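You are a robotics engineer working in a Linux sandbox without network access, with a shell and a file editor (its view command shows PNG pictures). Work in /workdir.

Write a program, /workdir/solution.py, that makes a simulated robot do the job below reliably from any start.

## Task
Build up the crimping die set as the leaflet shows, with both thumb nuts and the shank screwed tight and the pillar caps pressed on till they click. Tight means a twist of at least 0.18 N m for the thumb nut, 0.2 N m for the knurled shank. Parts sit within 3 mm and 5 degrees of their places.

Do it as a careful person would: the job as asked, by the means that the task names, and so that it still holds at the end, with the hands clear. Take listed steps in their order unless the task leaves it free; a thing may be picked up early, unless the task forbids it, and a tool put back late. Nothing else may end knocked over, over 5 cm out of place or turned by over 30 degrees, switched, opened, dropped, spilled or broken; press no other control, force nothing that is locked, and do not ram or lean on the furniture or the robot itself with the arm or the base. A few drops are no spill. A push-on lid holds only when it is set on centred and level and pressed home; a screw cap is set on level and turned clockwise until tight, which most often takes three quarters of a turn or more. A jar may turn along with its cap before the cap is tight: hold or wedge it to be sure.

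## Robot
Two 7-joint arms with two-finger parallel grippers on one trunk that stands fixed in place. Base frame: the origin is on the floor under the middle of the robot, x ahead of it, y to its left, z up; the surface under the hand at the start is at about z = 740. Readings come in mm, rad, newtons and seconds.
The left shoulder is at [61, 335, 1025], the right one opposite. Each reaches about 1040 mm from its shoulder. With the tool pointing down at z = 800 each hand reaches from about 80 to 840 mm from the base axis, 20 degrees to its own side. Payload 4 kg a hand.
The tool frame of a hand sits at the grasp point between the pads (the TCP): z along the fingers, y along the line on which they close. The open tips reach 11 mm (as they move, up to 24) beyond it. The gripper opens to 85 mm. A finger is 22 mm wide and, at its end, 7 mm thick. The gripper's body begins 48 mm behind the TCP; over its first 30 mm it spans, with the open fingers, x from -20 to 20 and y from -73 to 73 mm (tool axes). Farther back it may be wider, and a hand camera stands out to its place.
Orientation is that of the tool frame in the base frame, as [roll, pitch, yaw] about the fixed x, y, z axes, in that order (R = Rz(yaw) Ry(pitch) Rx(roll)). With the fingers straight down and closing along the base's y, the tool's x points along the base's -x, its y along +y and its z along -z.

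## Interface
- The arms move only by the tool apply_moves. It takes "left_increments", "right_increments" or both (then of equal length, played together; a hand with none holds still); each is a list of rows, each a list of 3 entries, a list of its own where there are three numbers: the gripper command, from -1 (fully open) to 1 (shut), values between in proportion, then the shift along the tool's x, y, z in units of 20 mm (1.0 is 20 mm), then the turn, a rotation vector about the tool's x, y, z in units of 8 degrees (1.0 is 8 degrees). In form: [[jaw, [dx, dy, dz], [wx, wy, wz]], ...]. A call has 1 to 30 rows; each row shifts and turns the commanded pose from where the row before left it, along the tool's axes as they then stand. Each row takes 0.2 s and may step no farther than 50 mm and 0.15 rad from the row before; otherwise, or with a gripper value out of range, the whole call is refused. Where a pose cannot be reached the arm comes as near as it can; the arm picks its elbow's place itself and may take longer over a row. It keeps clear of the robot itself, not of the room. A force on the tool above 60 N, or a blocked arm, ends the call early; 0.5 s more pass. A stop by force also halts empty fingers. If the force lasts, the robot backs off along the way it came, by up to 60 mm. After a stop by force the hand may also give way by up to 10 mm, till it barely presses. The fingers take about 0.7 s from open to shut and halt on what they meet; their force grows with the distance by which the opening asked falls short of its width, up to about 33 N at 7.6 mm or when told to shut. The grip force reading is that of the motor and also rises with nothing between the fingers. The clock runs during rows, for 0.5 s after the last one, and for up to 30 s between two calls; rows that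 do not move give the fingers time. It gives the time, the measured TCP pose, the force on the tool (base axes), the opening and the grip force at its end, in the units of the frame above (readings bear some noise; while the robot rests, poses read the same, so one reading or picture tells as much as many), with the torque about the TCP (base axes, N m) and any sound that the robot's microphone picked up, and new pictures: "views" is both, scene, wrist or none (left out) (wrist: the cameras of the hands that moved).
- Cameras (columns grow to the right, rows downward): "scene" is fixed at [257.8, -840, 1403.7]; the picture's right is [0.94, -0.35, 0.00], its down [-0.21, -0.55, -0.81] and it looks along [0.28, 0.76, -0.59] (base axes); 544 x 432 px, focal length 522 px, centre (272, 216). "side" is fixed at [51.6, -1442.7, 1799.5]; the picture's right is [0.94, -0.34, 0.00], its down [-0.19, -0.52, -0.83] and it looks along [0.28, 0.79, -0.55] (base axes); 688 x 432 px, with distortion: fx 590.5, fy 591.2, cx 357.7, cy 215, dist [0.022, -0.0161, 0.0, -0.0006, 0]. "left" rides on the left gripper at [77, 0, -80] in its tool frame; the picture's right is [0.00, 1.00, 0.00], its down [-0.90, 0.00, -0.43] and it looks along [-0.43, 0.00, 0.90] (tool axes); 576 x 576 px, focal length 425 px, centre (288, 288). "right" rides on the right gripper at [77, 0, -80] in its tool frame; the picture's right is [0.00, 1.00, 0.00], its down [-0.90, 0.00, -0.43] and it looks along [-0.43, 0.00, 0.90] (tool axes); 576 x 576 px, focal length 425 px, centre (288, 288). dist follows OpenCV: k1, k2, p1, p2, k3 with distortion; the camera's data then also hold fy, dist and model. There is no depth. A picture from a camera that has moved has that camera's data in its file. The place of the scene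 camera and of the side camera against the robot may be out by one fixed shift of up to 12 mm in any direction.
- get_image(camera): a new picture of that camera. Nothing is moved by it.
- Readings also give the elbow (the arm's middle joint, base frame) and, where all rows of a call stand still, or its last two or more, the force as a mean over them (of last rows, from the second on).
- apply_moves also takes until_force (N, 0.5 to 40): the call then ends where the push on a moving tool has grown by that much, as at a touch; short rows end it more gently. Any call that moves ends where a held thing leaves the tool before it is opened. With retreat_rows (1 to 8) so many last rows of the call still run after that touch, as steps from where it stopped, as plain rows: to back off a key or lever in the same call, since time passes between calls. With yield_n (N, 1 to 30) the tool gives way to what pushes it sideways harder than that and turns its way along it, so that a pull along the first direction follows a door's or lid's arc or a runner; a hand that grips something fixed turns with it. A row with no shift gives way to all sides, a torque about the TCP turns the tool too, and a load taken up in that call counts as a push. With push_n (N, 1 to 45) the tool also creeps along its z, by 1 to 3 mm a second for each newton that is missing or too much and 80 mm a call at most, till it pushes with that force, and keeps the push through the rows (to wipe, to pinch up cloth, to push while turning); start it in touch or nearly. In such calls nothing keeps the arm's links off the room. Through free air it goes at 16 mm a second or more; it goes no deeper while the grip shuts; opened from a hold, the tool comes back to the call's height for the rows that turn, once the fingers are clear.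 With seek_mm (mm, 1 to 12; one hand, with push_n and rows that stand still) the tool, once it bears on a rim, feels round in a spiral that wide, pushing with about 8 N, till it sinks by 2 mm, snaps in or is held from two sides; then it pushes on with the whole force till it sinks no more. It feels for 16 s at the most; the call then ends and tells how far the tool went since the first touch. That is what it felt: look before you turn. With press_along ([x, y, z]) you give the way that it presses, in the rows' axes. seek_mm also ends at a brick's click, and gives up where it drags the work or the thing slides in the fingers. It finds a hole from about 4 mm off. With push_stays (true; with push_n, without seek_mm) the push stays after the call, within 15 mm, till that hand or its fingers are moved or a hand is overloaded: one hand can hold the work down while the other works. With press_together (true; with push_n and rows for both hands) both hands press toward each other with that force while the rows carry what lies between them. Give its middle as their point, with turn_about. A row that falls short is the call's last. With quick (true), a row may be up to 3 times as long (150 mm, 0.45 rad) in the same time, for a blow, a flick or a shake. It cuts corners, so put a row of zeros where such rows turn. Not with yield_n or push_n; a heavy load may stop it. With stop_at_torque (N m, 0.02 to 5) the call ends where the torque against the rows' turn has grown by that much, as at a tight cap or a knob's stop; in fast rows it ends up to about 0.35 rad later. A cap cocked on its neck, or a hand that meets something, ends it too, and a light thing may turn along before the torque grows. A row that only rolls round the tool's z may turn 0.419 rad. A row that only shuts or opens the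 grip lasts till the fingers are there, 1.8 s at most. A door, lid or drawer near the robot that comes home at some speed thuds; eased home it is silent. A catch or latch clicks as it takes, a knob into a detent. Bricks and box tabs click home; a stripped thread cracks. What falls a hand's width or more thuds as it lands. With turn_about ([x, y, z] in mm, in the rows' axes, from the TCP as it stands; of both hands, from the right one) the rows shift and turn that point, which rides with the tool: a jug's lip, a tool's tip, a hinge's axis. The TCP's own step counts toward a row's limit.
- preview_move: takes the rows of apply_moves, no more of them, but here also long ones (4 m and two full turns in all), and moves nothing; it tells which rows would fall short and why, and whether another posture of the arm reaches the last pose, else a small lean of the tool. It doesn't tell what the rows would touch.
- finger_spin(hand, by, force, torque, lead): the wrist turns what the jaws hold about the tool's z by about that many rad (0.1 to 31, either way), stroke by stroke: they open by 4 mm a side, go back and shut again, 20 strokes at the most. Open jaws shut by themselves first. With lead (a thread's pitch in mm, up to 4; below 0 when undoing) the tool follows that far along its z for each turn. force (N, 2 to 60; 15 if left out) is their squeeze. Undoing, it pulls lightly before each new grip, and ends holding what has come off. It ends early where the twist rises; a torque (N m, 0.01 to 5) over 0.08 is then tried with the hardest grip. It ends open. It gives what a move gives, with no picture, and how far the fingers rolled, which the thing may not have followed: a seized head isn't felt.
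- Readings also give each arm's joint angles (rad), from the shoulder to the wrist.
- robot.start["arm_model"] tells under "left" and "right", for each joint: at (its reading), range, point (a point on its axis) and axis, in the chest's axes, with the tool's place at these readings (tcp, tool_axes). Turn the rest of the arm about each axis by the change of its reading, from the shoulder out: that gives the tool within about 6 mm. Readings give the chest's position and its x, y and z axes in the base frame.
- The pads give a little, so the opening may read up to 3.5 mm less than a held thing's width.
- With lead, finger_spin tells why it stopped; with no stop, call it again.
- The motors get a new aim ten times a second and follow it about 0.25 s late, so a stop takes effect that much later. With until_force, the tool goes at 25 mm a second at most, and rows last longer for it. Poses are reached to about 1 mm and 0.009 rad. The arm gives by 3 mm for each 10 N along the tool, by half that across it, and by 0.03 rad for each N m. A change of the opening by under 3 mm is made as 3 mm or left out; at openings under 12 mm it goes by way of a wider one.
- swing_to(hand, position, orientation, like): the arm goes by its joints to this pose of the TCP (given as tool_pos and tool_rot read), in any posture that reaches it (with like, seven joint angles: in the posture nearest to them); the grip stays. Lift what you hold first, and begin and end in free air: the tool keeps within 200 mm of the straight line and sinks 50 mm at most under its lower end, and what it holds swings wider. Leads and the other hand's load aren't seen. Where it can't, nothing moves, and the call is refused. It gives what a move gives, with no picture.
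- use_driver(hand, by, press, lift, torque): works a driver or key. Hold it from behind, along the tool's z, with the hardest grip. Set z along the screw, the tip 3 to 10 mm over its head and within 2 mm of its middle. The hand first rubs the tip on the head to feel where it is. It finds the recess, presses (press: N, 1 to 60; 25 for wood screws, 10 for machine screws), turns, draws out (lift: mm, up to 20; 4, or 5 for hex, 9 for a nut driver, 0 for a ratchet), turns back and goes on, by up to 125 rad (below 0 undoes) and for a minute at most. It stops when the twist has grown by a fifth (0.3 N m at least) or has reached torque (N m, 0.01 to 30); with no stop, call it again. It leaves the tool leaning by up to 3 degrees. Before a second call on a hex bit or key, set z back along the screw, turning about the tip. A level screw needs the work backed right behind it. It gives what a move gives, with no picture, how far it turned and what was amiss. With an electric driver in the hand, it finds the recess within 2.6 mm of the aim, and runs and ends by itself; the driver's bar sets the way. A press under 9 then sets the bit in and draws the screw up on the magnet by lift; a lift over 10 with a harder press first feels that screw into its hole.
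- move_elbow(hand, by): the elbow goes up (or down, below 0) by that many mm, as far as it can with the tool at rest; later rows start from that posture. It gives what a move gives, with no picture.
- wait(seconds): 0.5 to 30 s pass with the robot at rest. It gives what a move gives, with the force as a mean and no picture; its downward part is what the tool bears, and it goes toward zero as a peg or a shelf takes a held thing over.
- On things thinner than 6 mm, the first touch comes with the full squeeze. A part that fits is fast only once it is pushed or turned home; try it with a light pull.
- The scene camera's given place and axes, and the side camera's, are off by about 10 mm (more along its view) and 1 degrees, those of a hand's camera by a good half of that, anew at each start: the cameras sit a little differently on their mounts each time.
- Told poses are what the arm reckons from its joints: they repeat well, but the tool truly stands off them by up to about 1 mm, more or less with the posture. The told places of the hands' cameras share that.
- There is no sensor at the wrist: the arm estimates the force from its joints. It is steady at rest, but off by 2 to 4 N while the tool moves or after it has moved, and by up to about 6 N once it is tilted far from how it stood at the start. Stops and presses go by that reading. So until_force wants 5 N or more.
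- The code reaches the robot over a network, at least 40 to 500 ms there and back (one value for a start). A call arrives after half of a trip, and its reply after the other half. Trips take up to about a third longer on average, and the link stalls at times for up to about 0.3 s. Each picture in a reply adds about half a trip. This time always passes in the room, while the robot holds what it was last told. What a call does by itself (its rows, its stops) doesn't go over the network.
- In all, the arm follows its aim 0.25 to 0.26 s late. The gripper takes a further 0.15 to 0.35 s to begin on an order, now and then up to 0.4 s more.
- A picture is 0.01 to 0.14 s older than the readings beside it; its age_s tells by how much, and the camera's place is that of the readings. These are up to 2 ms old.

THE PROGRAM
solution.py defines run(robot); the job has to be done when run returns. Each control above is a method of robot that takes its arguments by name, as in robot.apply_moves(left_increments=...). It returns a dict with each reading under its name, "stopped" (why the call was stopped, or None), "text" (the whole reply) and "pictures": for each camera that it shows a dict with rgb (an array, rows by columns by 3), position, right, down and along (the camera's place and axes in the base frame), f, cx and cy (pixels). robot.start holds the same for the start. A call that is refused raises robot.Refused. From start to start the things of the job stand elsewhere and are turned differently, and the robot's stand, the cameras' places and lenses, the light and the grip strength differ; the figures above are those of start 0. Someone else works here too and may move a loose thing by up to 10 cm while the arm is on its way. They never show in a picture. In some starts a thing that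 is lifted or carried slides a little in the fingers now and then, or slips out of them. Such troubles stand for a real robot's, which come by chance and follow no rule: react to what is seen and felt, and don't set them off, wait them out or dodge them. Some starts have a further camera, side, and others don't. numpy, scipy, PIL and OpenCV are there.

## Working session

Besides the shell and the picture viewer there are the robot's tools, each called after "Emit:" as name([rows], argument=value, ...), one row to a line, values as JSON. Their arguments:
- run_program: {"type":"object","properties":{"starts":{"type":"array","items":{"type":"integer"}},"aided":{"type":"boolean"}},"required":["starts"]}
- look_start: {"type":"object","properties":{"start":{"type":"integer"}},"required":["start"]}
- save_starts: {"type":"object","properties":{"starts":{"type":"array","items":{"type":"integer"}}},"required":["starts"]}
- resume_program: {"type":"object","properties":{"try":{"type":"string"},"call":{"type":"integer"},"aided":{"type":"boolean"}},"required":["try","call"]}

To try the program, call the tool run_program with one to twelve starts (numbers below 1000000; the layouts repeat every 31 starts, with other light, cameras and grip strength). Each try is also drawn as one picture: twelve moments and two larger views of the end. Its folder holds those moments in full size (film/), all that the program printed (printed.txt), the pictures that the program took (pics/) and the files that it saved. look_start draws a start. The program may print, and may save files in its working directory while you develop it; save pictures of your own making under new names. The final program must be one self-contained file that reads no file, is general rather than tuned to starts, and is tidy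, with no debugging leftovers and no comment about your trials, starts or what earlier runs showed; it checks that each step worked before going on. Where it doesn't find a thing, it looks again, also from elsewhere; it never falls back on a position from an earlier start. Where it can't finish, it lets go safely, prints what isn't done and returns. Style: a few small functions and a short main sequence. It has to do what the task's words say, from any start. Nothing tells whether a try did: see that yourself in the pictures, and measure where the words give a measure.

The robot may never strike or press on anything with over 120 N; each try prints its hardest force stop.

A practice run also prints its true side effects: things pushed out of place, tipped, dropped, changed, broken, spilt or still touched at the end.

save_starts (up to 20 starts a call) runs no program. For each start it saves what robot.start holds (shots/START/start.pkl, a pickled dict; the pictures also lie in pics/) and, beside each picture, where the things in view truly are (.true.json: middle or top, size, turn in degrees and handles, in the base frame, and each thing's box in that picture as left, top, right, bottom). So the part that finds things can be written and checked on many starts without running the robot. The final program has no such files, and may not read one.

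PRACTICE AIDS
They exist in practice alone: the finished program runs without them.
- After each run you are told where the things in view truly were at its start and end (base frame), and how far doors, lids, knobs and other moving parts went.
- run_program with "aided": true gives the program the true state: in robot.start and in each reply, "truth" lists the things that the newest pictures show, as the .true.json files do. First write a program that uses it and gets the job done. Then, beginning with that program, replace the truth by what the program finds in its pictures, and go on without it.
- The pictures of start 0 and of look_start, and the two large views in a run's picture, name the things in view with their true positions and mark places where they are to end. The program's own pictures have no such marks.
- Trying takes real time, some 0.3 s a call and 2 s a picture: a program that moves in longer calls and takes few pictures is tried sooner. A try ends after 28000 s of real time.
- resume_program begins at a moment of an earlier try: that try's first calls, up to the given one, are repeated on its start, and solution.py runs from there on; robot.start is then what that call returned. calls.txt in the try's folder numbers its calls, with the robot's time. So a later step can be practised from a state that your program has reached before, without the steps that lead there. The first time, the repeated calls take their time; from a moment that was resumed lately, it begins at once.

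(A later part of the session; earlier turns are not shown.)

Emit:
run_program(starts=[100,101,102,103,104,105,106,107,108,109,110,111])

```text
start 100: the program ran to its end; ended at 1649 s after 1017 calls; force stops 0; side effects: none; picture: runs/038_start100/film.png
truly, at the start (base frame, mm): brass strip guide middle [706.0, 327.0, 745.0], turned 89.0 degrees; punch plate middle [529.0, -300.0, 763.0], turned 83.0 degrees; backing plate middle [470.0, -117.0, 745.0], turned -167.0 degrees; grooved anvil middle [409.0, 85.0, 751.0], turned -85.0 degrees; blue die spring middle [747.0, 201.0, 762.0], turned -23.0 degrees; curling punch middle [753.0, -258.0, 763.0], turned -149.0 degrees; grooved anvil middle [578.0, 391.0, 751.0], turned -159.0 degrees; blue die spring middle [575.0, 147.0, 762.0], turned -143.0 degrees; curling punch middle [643.0, -192.0, 763.0], turned 25.0 degrees; thumb nut middle [507.0, 20.0, 747.0], turned -44.0 degrees; red pillar cap middle [730.0, -389.0, 749.0], turned 110.0 degrees; thumb nut middle [442.0, 244.0, 747.0], turned 79.0 degrees; red pillar cap middle [436.0, -175.0, 749.0], turned -44.0 degrees; knurled shank middle [431.0, 25.0, 756.0], turned 43.0 degrees
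truly, at the end (base frame, mm): brass strip guide middle [586.0, 0.0, 765.0], turned -90.0 degrees; punch plate middle [635.0, 0.0, 828.0], turned 90.0 degrees; backing plate middle [636.0, 0.0, 834.0], turned -90.0 degrees; grooved anvil middle [636.0, -21.0, 763.0], turned -90.0 degrees; blue die spring middle [635.0, -70.0, 782.0], turned -38.0 degrees; curling punch middle [635.0, -22.0, 806.0], turned 135.0 degrees; grooved anvil middle [635.0, 22.0, 763.0], turned 90.0 degrees; blue die spring middle [635.0, 70.0, 782.0], turned -158.0 degrees; curling punch middle [636.0, 22.0, 806.0], turned 115.0 degrees; thumb nut middle [585.0, 40.0, 777.0], turned -74.0 degrees; red pillar cap middle [635.0, -70.0, 832.0], turned -160.0 degrees; thumb nut middle [585.0, -40.0, 777.0], turned 37.0 degrees; red pillar cap middle [635.0, 70.0, 832.0], turned -74.0 degrees; knurled shank middle [635.0, 0.0, 855.0], turned -6.0 degrees
The thumb nut is tight at 0.58 N m.
The thumb nut is tight at 0.36 N m.
The knurled shank is tight at 0.52 N m.
The die set is built.

start 101: the program ran to its end; ended at 2255 s after 1330 calls; force stops 0; side effects: none; picture: runs/038_start101/film.png
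truly, at the start (base frame, mm): brass strip guide middle [723.0, 275.0, 745.0], turned -86.0 degrees; punch plate middle [788.0, -324.0, 763.0], turned 165.0 degrees; backing plate middle [403.0, 25.0, 745.0], turned -41.0 degrees; grooved anvil middle [542.0, 420.0, 751.0], turned 152.0 degrees; blue die spring middle [737.0, 66.0, 762.0], turned -146.0 degrees; curling punch middle [656.0, -103.0, 763.0], turned -1.0 degrees; grooved anvil middle [535.0, 234.0, 751.0], turned 72.0 degrees; blue die spring middle [529.0, 334.0, 762.0], turned -10.0 degrees; curling punch middle [653.0, -218.0, 763.0], turned -112.0 degrees; thumb nut middle [621.0, 261.0, 747.0], turned 124.0 degrees; red pillar cap middle [716.0, 3.0, 749.0], turned 139.0 degrees; thumb nut middle [611.0, 366.0, 747.0], turned 108.0 degrees; red pillar cap middle [549.0, -129.0, 749.0], turned -103.0 degrees; knurled shank middle [734.0, 152.0, 756.0], turned -110.0 degrees
truly, at the end (base frame, mm): brass strip guide middle [585.0, 50.0, 765.0], turned -90.0 degrees; punch plate middle [635.0, 50.0, 828.0], turned -90.0 degrees; backing plate middle [636.0, 50.0, 834.0], turned -90.0 degrees; grooved anvil middle [636.0, 73.0, 763.0], turned 90.0 degrees; blue die spring middle [636.0, 120.0, 782.0], turned -146.0 degrees; curling punch middle [635.0, 28.0, 806.0], turned -92.0 degrees; grooved anvil middle [635.0, 29.0, 763.0], turned 91.0 degrees; blue die spring middle [636.0, -20.0, 782.0], turned -26.0 degrees; curling punch middle [635.0, 72.0, 806.0], turned -22.0 degrees; thumb nut middle [585.0, 10.0, 777.0], turned 53.0 degrees; red pillar cap middle [635.0, -20.0, 832.0], turned -147.0 degrees; thumb nut middle [585.0, 90.0, 777.0], turned 72.0 degrees; red pillar cap middle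 [635.0, 120.0, 832.0], turned -150.0 degrees; knurled shank middle [635.0, 50.0, 855.0], turned -174.0 degrees
the brass strip guide is not where it was expected; looking again
a part slipped out of the left hand; looking again
The thumb nut is tight at 0.63 N m.
The thumb nut is tight at 0.57 N m.
a part slipped out of the left hand; looking again
a part slipped out of the right hand; looking again
The knurled shank is tight at 0.60 N m.
The die set is built.

start 102: the program ran to its end; ended at 1648 s after 1037 calls; force stops 0; side effects: none; picture: runs/038_start102/film.png
truly, at the start (base frame, mm): brass strip guide middle [674.0, 200.0, 745.0], turned -71.0 degrees; punch plate middle [603.0, -321.0, 763.0], turned 49.0 degrees; backing plate middle [710.0, -129.0, 745.0], turned 81.0 degrees; grooved anvil middle [412.0, 100.0, 751.0], turned 102.0 degrees; blue die spring middle [748.0, 14.0, 762.0], turned 15.0 degrees; curling punch middle [733.0, -33.0, 763.0], turned -124.0 degrees; grooved anvil middle [681.0, 83.0, 751.0], turned -155.0 degrees; blue die spring middle [514.0, 53.0, 762.0], turned 80.0 degrees; curling punch middle [464.0, -36.0, 763.0], turned 111.0 degrees; thumb nut middle [552.0, 285.0, 747.0], turned 74.0 degrees; red pillar cap middle [669.0, -442.0, 749.0], turned 114.0 degrees; thumb nut middle [385.0, 255.0, 747.0], turned -165.0 degrees; red pillar cap middle [427.0, -346.0, 749.0], turned -165.0 degrees; knurled shank middle [503.0, 197.0, 756.0], turned 176.0 degrees
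truly, at the end (base frame, mm): brass strip guide middle [585.0, -51.0, 765.0], turned -90.0 degrees; punch plate middle [635.0, -51.0, 828.0], turned 90.0 degrees; backing plate middle [634.0, -50.0, 834.0], turned 90.0 degrees; grooved anvil middle [636.0, -29.0, 763.0], turned 90.0 degrees; blue die spring middle [635.0, -121.0, 782.0], turned -9.0 degrees; curling punch middle [635.0, -73.0, 806.0], turned 116.0 degrees; grooved anvil middle [635.0, -72.0, 763.0], turned -89.0 degrees; blue die spring middle [635.0, 19.0, 782.0], turned 83.0 degrees; curling punch middle [635.0, -28.0, 806.0], turned -175.0 degrees; thumb nut middle [585.0, -90.0, 777.0], turned -6.0 degrees; red pillar cap middle [635.0, -120.0, 832.0], turned -141.0 degrees; thumb nut middle [585.0, -10.0, 777.0], turned 150.0 degrees; red pillar cap middle [635.0, 20.0, 833.0], turned -76.0 degrees; knurled shank middle [635.0, -51.0, 855.0], turned 128.0 degrees
The thumb nut is tight at 0.37 N m.
The thumb nut is tight at 0.45 N m.
The knurled shank is tight at 0.40 N m.
The die set is built.

start 103: the program ran to its end; ended at 1603 s after 1039 calls; force stops 0; side effects: none; picture: runs/038_start103/film.png
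truly, at the start (base frame, mm): brass strip guide middle [630.0, 100.0, 745.0], turned 86.0 degrees; punch plate middle [650.0, -466.0, 763.0], turned 137.0 degrees; backing plate middle [566.0, -244.0, 745.0], turned 112.0 degrees; grooved anvil middle [785.0, 229.0, 751.0], turned 172.0 degrees; blue die spring middle [806.0, 307.0, 762.0], turned -12.0 degrees; curling punch middle [686.0, -299.0, 763.0], turned -80.0 degrees; grooved anvil middle [443.0, -46.0, 751.0], turned -104.0 degrees; blue die spring middle [835.0, 93.0, 762.0], turned 132.0 degrees; curling punch middle [609.0, -111.0, 763.0], turned -158.0 degrees; thumb nut middle [529.0, 164.0, 747.0], turned -119.0 degrees; red pillar cap middle [628.0, -253.0, 749.0], turned 91.0 degrees; thumb nut middle [563.0, -1.0, 747.0], turned -14.0 degrees; red pillar cap middle [552.0, -341.0, 749.0], turned 139.0 degrees; knurled shank middle [686.0, 252.0, 756.0], turned 27.0 degrees
truly, at the end (base frame, mm): brass strip guide middle [636.0, -100.0, 765.0], turned 90.0 degrees; punch plate middle [685.0, -99.0, 828.0], turned -90.0 degrees; backing plate middle [686.0, -100.0, 834.0], turned -90.0 degrees; grooved anvil middle [686.0, -122.0, 763.0], turned 91.0 degrees; blue die spring middle [686.0, -31.0, 782.0], turned -44.0 degrees; curling punch middle [685.0, -121.0, 806.0], turned -155.0 degrees; grooved anvil middle [686.0, -79.0, 763.0], turned 90.0 degrees; blue die spring middle [686.0, -171.0, 782.0], turned 102.0 degrees; curling punch middle [686.0, -77.0, 806.0], turned -158.0 degrees; thumb nut middle [635.0, -140.0, 777.0], turned -159.0 degrees; red pillar cap middle [685.0, -170.0, 832.0], turned 165.0 degrees; thumb nut middle [635.0, -60.0, 777.0], turned -21.0 degrees; red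 pillar cap middle [685.0, -30.0, 832.0], turned -132.0 degrees; knurled shank middle [685.0, -99.0, 855.0], turned -26.0 degrees
The thumb nut is tight at 0.34 N m.
The thumb nut is tight at 0.30 N m.
The knurled shank is tight at 0.28 N m.
The die set is built.

start 104: the program ran to its end; ended at 1732 s after 1001 calls; force stops 0; side effects: none; picture: runs/038_start104/film.png
truly, at the start (base frame, mm): brass strip guide middle [532.0, 197.0, 745.0], turned 12.0 degrees; punch plate middle [694.0, -500.0, 763.0], turned -35.0 degrees; backing plate middle [371.0, -144.0, 745.0], turned -130.0 degrees; grooved anvil middle [689.0, 246.0, 751.0], turned -70.0 degrees; blue die spring middle [652.0, 119.0, 762.0], turned 152.0 degrees; curling punch middle [612.0, -353.0, 763.0], turned -16.0 degrees; grooved anvil middle [716.0, -44.0, 751.0], turned -79.0 degrees; blue die spring middle [621.0, 177.0, 762.0], turned -85.0 degrees; curling punch middle [597.0, -216.0, 763.0], turned -47.0 degrees; thumb nut middle [693.0, 61.0, 747.0], turned -77.0 degrees; red pillar cap middle [668.0, -212.0, 749.0], turned -164.0 degrees; thumb nut middle [545.0, 145.0, 747.0], turned 100.0 degrees; red pillar cap middle [662.0, -273.0, 749.0], turned 31.0 degrees; knurled shank middle [589.0, 302.0, 756.0], turned -163.0 degrees
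truly, at the end (base frame, mm): brass strip guide middle [586.0, -51.0, 765.0], turned -90.0 degrees; punch plate middle [635.0, -50.0, 828.0], turned 90.0 degrees; backing plate middle [636.0, -50.0, 834.0], turned -91.0 degrees; grooved anvil middle [635.0, -28.0, 763.0], turned -90.0 degrees; blue die spring middle [636.0, -120.0, 782.0], turned 121.0 degrees; curling punch middle [636.0, -27.0, 806.0], turned 89.0 degrees; grooved anvil middle [636.0, -72.0, 763.0], turned -90.0 degrees; blue die spring middle [636.0, 21.0, 782.0], turned -98.0 degrees; curling punch middle [635.0, -72.0, 806.0], turned -137.0 degrees; thumb nut middle [585.0, -90.0, 777.0], turned -163.0 degrees; red pillar cap middle [635.0, -120.0, 832.0], turned -44.0 degrees; thumb nut middle [585.0, -10.0, 777.0], turned 71.0 degrees; red pillar cap middle [635.0, 20.0, 832.0], turned 120.0 degrees; knurled shank middle [635.0, -50.0, 855.0], turned 121.0 degrees
The thumb nut is tight at 0.71 N m.
The thumb nut is tight at 0.58 N m.
The knurled shank is tight at 0.64 N m.
The die set is built.

start 105: the program ran to its end; ended at 1662 s after 1068 calls; force stops 0; side effects: none; picture: runs/038_start105/film.png
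truly, at the start (base frame, mm): brass strip guide middle [311.0, 291.0, 745.0], turned 75.0 degrees; punch plate middle [490.0, -161.0, 763.0], turned 46.0 degrees; backing plate middle [508.0, -374.0, 745.0], turned -123.0 degrees; grooved anvil middle [488.0, 40.0, 751.0], turned 122.0 degrees; blue die spring middle [690.0, 29.0, 762.0], turned 45.0 degrees; curling punch middle [649.0, -114.0, 763.0], turned -56.0 degrees; grooved anvil middle [465.0, 297.0, 751.0], turned -100.0 degrees; blue die spring middle [725.0, 427.0, 762.0], turned 15.0 degrees; curling punch middle [625.0, -321.0, 763.0], turned 31.0 degrees; thumb nut middle [526.0, 92.0, 747.0], turned -48.0 degrees; red pillar cap middle [701.0, -78.0, 749.0], turned 120.0 degrees; thumb nut middle [764.0, 256.0, 747.0], turned -41.0 degrees; red pillar cap middle [621.0, -179.0, 749.0], turned 112.0 degrees; knurled shank middle [670.0, 227.0, 756.0], turned 144.0 degrees
truly, at the end (base frame, mm): brass strip guide middle [586.0, 51.0, 765.0], turned 90.0 degrees; punch plate middle [635.0, 51.0, 828.0], turned 90.0 degrees; backing plate middle [636.0, 51.0, 834.0], turned -91.0 degrees; grooved anvil middle [635.0, 72.0, 763.0], turned 90.0 degrees; blue die spring middle [634.0, -20.0, 782.0], turned 31.0 degrees; curling punch middle [635.0, 29.0, 806.0], turned -146.0 degrees; grooved anvil middle [636.0, 28.0, 763.0], turned -90.0 degrees; blue die spring middle [634.0, 120.0, 782.0], turned -15.0 degrees; curling punch middle [636.0, 73.0, 806.0], turned 144.0 degrees; thumb nut middle [585.0, 90.0, 777.0], turned -59.0 degrees; red pillar cap middle [635.0, -20.0, 832.0], turned -150.0 degrees; thumb nut middle [585.0, 10.0, 777.0], turned -106.0 degrees; red pillar cap middle [635.0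, 120.0, 832.0], turned 173.0 degrees; knurled shank middle [635.0, 50.0, 855.0], turned 85.0 degrees
The thumb nut is tight at 0.68 N m.
The thumb nut is tight at 0.62 N m.
a part slipped out of the right hand; looking again
The knurled shank is tight at 0.59 N m.
The die set is built.

start 106: the program ran to its end; ended at 2079 s after 1030 calls; force stops 0; side effects: none; picture: runs/038_start106/film.png
truly, at the start (base frame, mm): brass strip guide middle [622.0, 194.0, 745.0], turned 18.0 degrees; punch plate middle [482.0, -95.0, 763.0], turned -129.0 degrees; backing plate middle [644.0, -202.0, 745.0], turned -44.0 degrees; grooved anvil middle [563.0, 262.0, 751.0], turned 135.0 degrees; blue die spring middle [816.0, 350.0, 762.0], turned 66.0 degrees; curling punch middle [752.0, 17.0, 763.0], turned 55.0 degrees; grooved anvil middle [511.0, 37.0, 751.0], turned 4.0 degrees; blue die spring middle [427.0, 381.0, 762.0], turned 79.0 degrees; curling punch middle [609.0, -340.0, 763.0], turned -166.0 degrees; thumb nut middle [623.0, 277.0, 747.0], turned 174.0 degrees; red pillar cap middle [832.0, -170.0, 749.0], turned -58.0 degrees; thumb nut middle [737.0, 134.0, 747.0], turned 123.0 degrees; red pillar cap middle [551.0, -255.0, 749.0], turned -91.0 degrees; knurled shank middle [406.0, 153.0, 756.0], turned 131.0 degrees
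truly, at the end (base frame, mm): brass strip guide middle [636.0, 0.0, 765.0], turned -90.0 degrees; punch plate middle [685.0, 1.0, 828.0], turned -90.0 degrees; backing plate middle [684.0, 1.0, 834.0], turned 90.0 degrees; grooved anvil middle [686.0, -21.0, 763.0], turned -90.0 degrees; blue die spring middle [686.0, -70.0, 782.0], turned 37.0 degrees; curling punch middle [685.0, -22.0, 806.0], turned -20.0 degrees; grooved anvil middle [685.0, 23.0, 763.0], turned -90.0 degrees; blue die spring middle [686.0, 70.0, 782.0], turned 37.0 degrees; curling punch middle [685.0, 23.0, 806.0], turned -92.0 degrees; thumb nut middle [635.0, 40.0, 777.0], turned 144.0 degrees; red pillar cap middle [685.0, -70.0, 832.0], turned 17.0 degrees; thumb nut middle [635.0, -40.0, 777.0], turned 65.0 degrees; red pillar cap middle [685.0, 70.0, 832.0], turned -137.0 degrees; knurled shank middle [685.0, 1.0, 855.0], turned 63.0 degrees
The thumb nut is tight at 0.41 N m.
The thumb nut is tight at 0.44 N m.
The knurled shank is tight at 0.47 N m.
The die set is built.

start 107: the program ran to its end; ended at 2037 s after 1202 calls; force stops 0; side effects: none; picture: runs/038_start107/film.png
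truly, at the start (base frame, mm): brass strip guide middle [535.0, 82.0, 745.0], turned 6.0 degrees; punch plate middle [706.0, -419.0, 763.0], turned 25.0 degrees; backing plate middle [474.0, -22.0, 745.0], turned 36.0 degrees; grooved anvil middle [755.0, 126.0, 751.0], turned 81.0 degrees; blue die spring middle [709.0, 7.0, 762.0], turned -35.0 degrees; curling punch middle [703.0, -51.0, 763.0], turned 7.0 degrees; grooved anvil middle [438.0, 124.0, 751.0], turned 24.0 degrees; blue die spring middle [465.0, 236.0, 762.0], turned 35.0 degrees; curling punch middle [446.0, -100.0, 763.0], turned -15.0 degrees; thumb nut middle [610.0, 344.0, 747.0], turned 41.0 degrees; red pillar cap middle [747.0, -69.0, 749.0], turned -87.0 degrees; thumb nut middle [570.0, 136.0, 747.0], turned 60.0 degrees; red pillar cap middle [520.0, -310.0, 749.0], turned 174.0 degrees; knurled shank middle [736.0, 283.0, 756.0], turned -47.0 degrees
truly, at the end (base frame, mm): brass strip guide middle [585.0, -50.0, 765.0], turned -90.0 degrees; punch plate middle [635.0, -50.0, 828.0], turned 90.0 degrees; backing plate middle [634.0, -49.0, 834.0], turned 90.0 degrees; grooved anvil middle [635.0, -72.0, 763.0], turned 90.0 degrees; blue die spring middle [636.0, -121.0, 782.0], turned -52.0 degrees; curling punch middle [635.0, -72.0, 806.0], turned -84.0 degrees; grooved anvil middle [635.0, -28.0, 763.0], turned -89.0 degrees; blue die spring middle [636.0, 20.0, 782.0], turned 21.0 degrees; curling punch middle [635.0, -28.0, 806.0], turned 60.0 degrees; thumb nut middle [585.0, -10.0, 777.0], turned 11.0 degrees; red pillar cap middle [635.0, -120.0, 832.0], turned -12.0 degrees; thumb nut middle [585.0, -90.0, 777.0], turned -6.0 degrees; red pillar cap middle [635.0,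 20.0, 832.0], turned -97.0 degrees; knurled shank middle [635.0, -50.0, 855.0], turned -110.0 degrees
the fingers did not close on the grooved anvil; looking again
The thumb nut is tight at 0.45 N m.
The thumb nut is tight at 0.38 N m.
a part slipped out of the right hand; looking again
The knurled shank is tight at 0.61 N m.
The die set is built.

start 108: the program ran to its end; ended at 1740 s after 1060 calls; force stops 0; side effects: none; picture: runs/038_start108/film.png
truly, at the start (base frame, mm): brass strip guide middle [581.0, 36.0, 745.0], turned -5.0 degrees; punch plate middle [471.0, -242.0, 763.0], turned -110.0 degrees; backing plate middle [587.0, -325.0, 745.0], turned 130.0 degrees; grooved anvil middle [517.0, -36.0, 751.0], turned 88.0 degrees; blue die spring middle [477.0, 274.0, 762.0], turned -169.0 degrees; curling punch middle [723.0, -202.0, 763.0], turned 17.0 degrees; grooved anvil middle [631.0, 144.0, 751.0], turned 49.0 degrees; blue die spring middle [511.0, 215.0, 762.0], turned -115.0 degrees; curling punch middle [751.0, -99.0, 763.0], turned -1.0 degrees; thumb nut middle [671.0, 207.0, 747.0], turned -65.0 degrees; red pillar cap middle [744.0, -421.0, 749.0], turned -169.0 degrees; thumb nut middle [714.0, 146.0, 747.0], turned -160.0 degrees; red pillar cap middle [665.0, -509.0, 749.0], turned -84.0 degrees; knurled shank middle [402.0, 34.0, 756.0], turned -125.0 degrees
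truly, at the end (base frame, mm): brass strip guide middle [586.0, -100.0, 765.0], turned 90.0 degrees; punch plate middle [635.0, -99.0, 828.0], turned -90.0 degrees; backing plate middle [636.0, -99.0, 834.0], turned -90.0 degrees; grooved anvil middle [635.0, -78.0, 763.0], turned -90.0 degrees; blue die spring middle [636.0, -169.0, 782.0], turned 145.0 degrees; curling punch middle [635.0, -77.0, 806.0], turned 108.0 degrees; grooved anvil middle [635.0, -121.0, 763.0], turned 90.0 degrees; blue die spring middle [635.0, -29.0, 782.0], turned -117.0 degrees; curling punch middle [634.0, -122.0, 806.0], turned -106.0 degrees; thumb nut middle [585.0, -60.0, 777.0], turned -80.0 degrees; red pillar cap middle [635.0, -170.0, 832.0], turned -64.0 degrees; thumb nut middle [585.0, -140.0, 777.0], turned 144.0 degrees; red pillar cap middle [635.0, -30.0, 832.0], turned 20.0 degrees; knurled shank middle [635.0, -99.0, 855.0], turned 173.0 degrees
the grooved anvil is not where it was expected; looking again
The thumb nut is tight at 0.37 N m.
The thumb nut is tight at 0.41 N m.
The knurled shank is tight at 0.37 N m.
The die set is built.

start 109: the program ran to its end; ended at 1669 s after 1023 calls; force stops 0; side effects: none; picture: runs/038_start109/film.png
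truly, at the start (base frame, mm): brass strip guide middle [574.0, 116.0, 745.0], turned 143.0 degrees; punch plate middle [526.0, -172.0, 763.0], turned 2.0 degrees; backing plate middle [902.0, -349.0, 745.0], turned 135.0 degrees; grooved anvil middle [741.0, 223.0, 751.0], turned 138.0 degrees; blue die spring middle [598.0, 399.0, 762.0], turned -25.0 degrees; curling punch middle [827.0, -179.0, 763.0], turned 93.0 degrees; grooved anvil middle [518.0, -101.0, 751.0], turned -176.0 degrees; blue die spring middle [691.0, 103.0, 762.0], turned 87.0 degrees; curling punch middle [690.0, -207.0, 763.0], turned -88.0 degrees; thumb nut middle [857.0, 317.0, 747.0], turned 110.0 degrees; red pillar cap middle [740.0, -166.0, 749.0], turned 31.0 degrees; thumb nut middle [500.0, -4.0, 747.0], turned -94.0 degrees; red pillar cap middle [567.0, -447.0, 749.0], turned -11.0 degrees; knurled shank middle [617.0, 250.0, 756.0], turned -28.0 degrees
truly, at the end (base frame, mm): brass strip guide middle [635.0, -50.0, 765.0], turned 90.0 degrees; punch plate middle [685.0, -50.0, 828.0], turned 90.0 degrees; backing plate middle [686.0, -49.0, 834.0], turned -90.0 degrees; grooved anvil middle [686.0, -72.0, 763.0], turned 90.0 degrees; blue die spring middle [686.0, 20.0, 782.0], turned -52.0 degrees; curling punch middle [685.0, -71.0, 806.0], turned 168.0 degrees; grooved anvil middle [686.0, -28.0, 763.0], turned 91.0 degrees; blue die spring middle [685.0, -120.0, 782.0], turned 57.0 degrees; curling punch middle [685.0, -27.0, 806.0], turned 2.0 degrees; thumb nut middle [635.0, -90.0, 777.0], turned -3.0 degrees; red pillar cap middle [685.0, -120.0, 832.0], turned 120.0 degrees; thumb nut middle [635.0, -10.0, 777.0], turned -102.0 degrees; red pillar cap middle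 [685.0, 20.0, 832.0], turned 93.0 degrees; knurled shank middle [685.0, -50.0, 855.0], turned -75.0 degrees
The thumb nut is tight at 0.50 N m.
The thumb nut is tight at 0.49 N m.
The knurled shank is tight at 0.40 N m.
The die set is built.

start 110: the program ran to its end; ended at 1903 s after 1061 calls; force stops 0; side effects: none; picture: runs/038_start110/film.png
truly, at the start (base frame, mm): brass strip guide middle [770.0, -125.0, 745.0], turned 80.0 degrees; punch plate middle [425.0, -252.0, 763.0], turned -87.0 degrees; backing plate middle [785.0, -396.0, 745.0], turned 85.0 degrees; grooved anvil middle [709.0, 271.0, 751.0], turned -74.0 degrees; blue die spring middle [722.0, 4.0, 762.0], turned -13.0 degrees; curling punch middle [713.0, -130.0, 763.0], turned 92.0 degrees; grooved anvil middle [414.0, 53.0, 751.0], turned -178.0 degrees; blue die spring middle [514.0, 136.0, 762.0], turned 44.0 degrees; curling punch middle [437.0, -137.0, 763.0], turned -66.0 degrees; thumb nut middle [576.0, 113.0, 747.0], turned 60.0 degrees; red pillar cap middle [531.0, -429.0, 749.0], turned -100.0 degrees; thumb nut middle [514.0, 412.0, 747.0], turned 77.0 degrees; red pillar cap middle [638.0, -275.0, 749.0], turned 63.0 degrees; knurled shank middle [577.0, 231.0, 756.0], turned -81.0 degrees
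truly, at the end (base frame, mm): brass strip guide middle [586.0, -50.0, 765.0], turned 90.0 degrees; punch plate middle [635.0, -50.0, 828.0], turned -90.0 degrees; backing plate middle [635.0, -50.0, 834.0], turned -90.0 degrees; grooved anvil middle [636.0, -72.0, 763.0], turned 90.0 degrees; blue die spring middle [635.0, -120.0, 782.0], turned -28.0 degrees; curling punch middle [635.0, -28.0, 806.0], turned 166.0 degrees; grooved anvil middle [635.0, -28.0, 763.0], turned 91.0 degrees; blue die spring middle [634.0, 20.0, 782.0], turned 37.0 degrees; curling punch middle [635.0, -72.0, 806.0], turned -172.0 degrees; thumb nut middle [585.0, -90.0, 777.0], turned 26.0 degrees; red pillar cap middle [635.0, 20.0, 832.0], turned 5.0 degrees; thumb nut middle [585.0, -10.0, 777.0], turned 47.0 degrees; red pillar cap middle [635.0, -120.0, 832.0], turned 152.0 degrees; knurled shank middle [635.0, -50.0, 855.0], turned -122.0 degrees
The thumb nut is tight at 0.33 N m.
The thumb nut is tight at 0.35 N m.
The knurled shank is tight at 0.33 N m.
The die set is built.

start 111: the program ran to its end; ended at 1771 s after 1024 calls; force stops 0; side effects: none; picture: runs/038_start111/film.png
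truly, at the start (base frame, mm): brass strip guide middle [471.0, 300.0, 745.0], turned 31.0 degrees; punch plate middle [557.0, 22.0, 763.0], turned -32.0 degrees; backing plate middle [717.0, -183.0, 745.0], turned -122.0 degrees; grooved anvil middle [618.0, 137.0, 751.0], turned -106.0 degrees; blue die spring middle [604.0, 208.0, 762.0], turned 61.0 degrees; curling punch middle [790.0, -420.0, 763.0], turned 8.0 degrees; grooved anvil middle [729.0, 452.0, 751.0], turned 11.0 degrees; blue die spring middle [809.0, 122.0, 762.0], turned 20.0 degrees; curling punch middle [819.0, -36.0, 763.0], turned -32.0 degrees; thumb nut middle [578.0, 369.0, 747.0], turned 126.0 degrees; red pillar cap middle [590.0, -213.0, 749.0], turned -145.0 degrees; thumb nut middle [662.0, 187.0, 747.0], turned -40.0 degrees; red pillar cap middle [726.0, -324.0, 749.0], turned 5.0 degrees; knurled shank middle [730.0, 201.0, 756.0], turned -80.0 degrees
truly, at the end (base frame, mm): brass strip guide middle [686.0, 51.0, 765.0], turned -90.0 degrees; punch plate middle [735.0, 51.0, 828.0], turned -90.0 degrees; backing plate middle [736.0, 51.0, 834.0], turned -90.0 degrees; grooved anvil middle [735.0, 28.0, 763.0], turned 89.0 degrees; blue die spring middle [735.0, 120.0, 782.0], turned 51.0 degrees; curling punch middle [736.0, 29.0, 806.0], turned 79.0 degrees; grooved anvil middle [736.0, 71.0, 763.0], turned -90.0 degrees; blue die spring middle [736.0, -20.0, 782.0], turned 6.0 degrees; curling punch middle [736.0, 73.0, 806.0], turned -94.0 degrees; thumb nut middle [685.0, 90.0, 777.0], turned 90.0 degrees; red pillar cap middle [735.0, 120.0, 832.0], turned 169.0 degrees; thumb nut middle [685.0, 10.0, 777.0], turned -72.0 degrees; red pillar cap middle [735.0,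 -20.0, 832.0], turned 80.0 degrees; knurled shank middle [735.0, 51.0, 855.0], turned -85.0 degrees
The thumb nut is tight at 0.51 N m.
The thumb nut is tight at 0.48 N m.
The knurled shank is tight at 0.38 N m.
The die set is built.
```

```bash
cd /workdir; md5sum solution.py; wc -l solution.py; ls runs | tail -15; ls runs/038_start101
```

```text
1808cac21b25d9709ebec48e95bdc780  solution.py
1570 solution.py
035_start9
036_start42
037_start9
038_start100
038_start101
038_start102
038_start103
038_start104
038_start105
038_start106
038_start107
038_start108
038_start109
038_start110
038_start111
calls.txt
film
film.png
pics
printed.txt
solution.py
```

View /workdir/runs/038_start101/film.png

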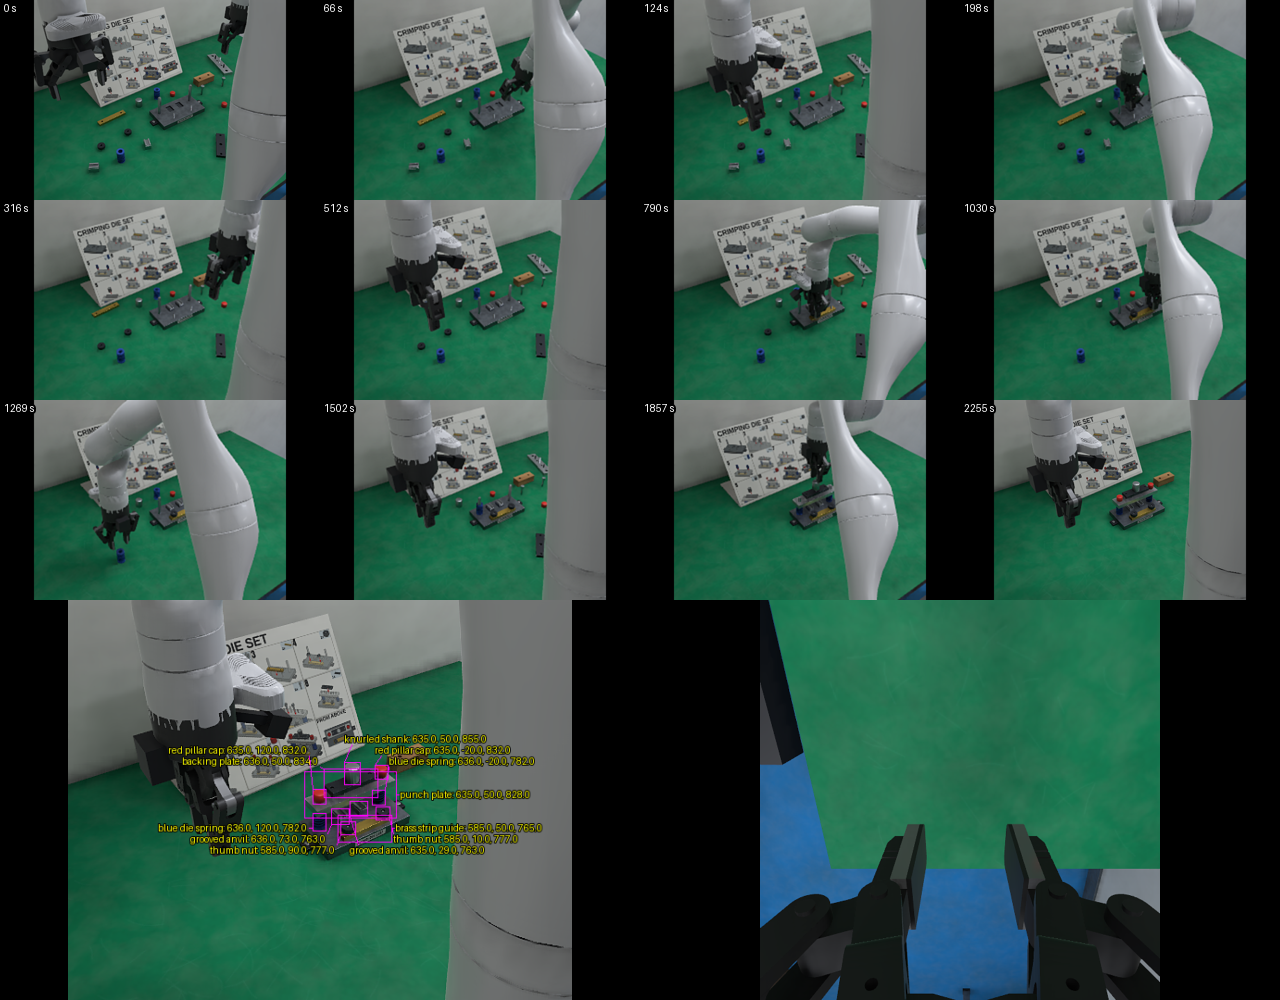

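```bash
cd /workdir; cat runs/038_start101/printed.txt; ls runs/038_start101/film
```

```text
the brass strip guide is not where it was expected; looking again
a part slipped out of the left hand; looking again
The thumb nut is tight at 0.63 N m.
The thumb nut is tight at 0.57 N m.
a part slipped out of the left hand; looking again
a part slipped out of the right hand; looking again
The knurled shank is tight at 0.60 N m.
The die set is built.
00_0s.png
01_66s.png
02_124s.png
03_198s.png
04_316s.png
05_512s.png
06_790s.png
07_1030s.png
08_1269s.png
09_1502s.png
10_1857s.png
11_2255s.png
```

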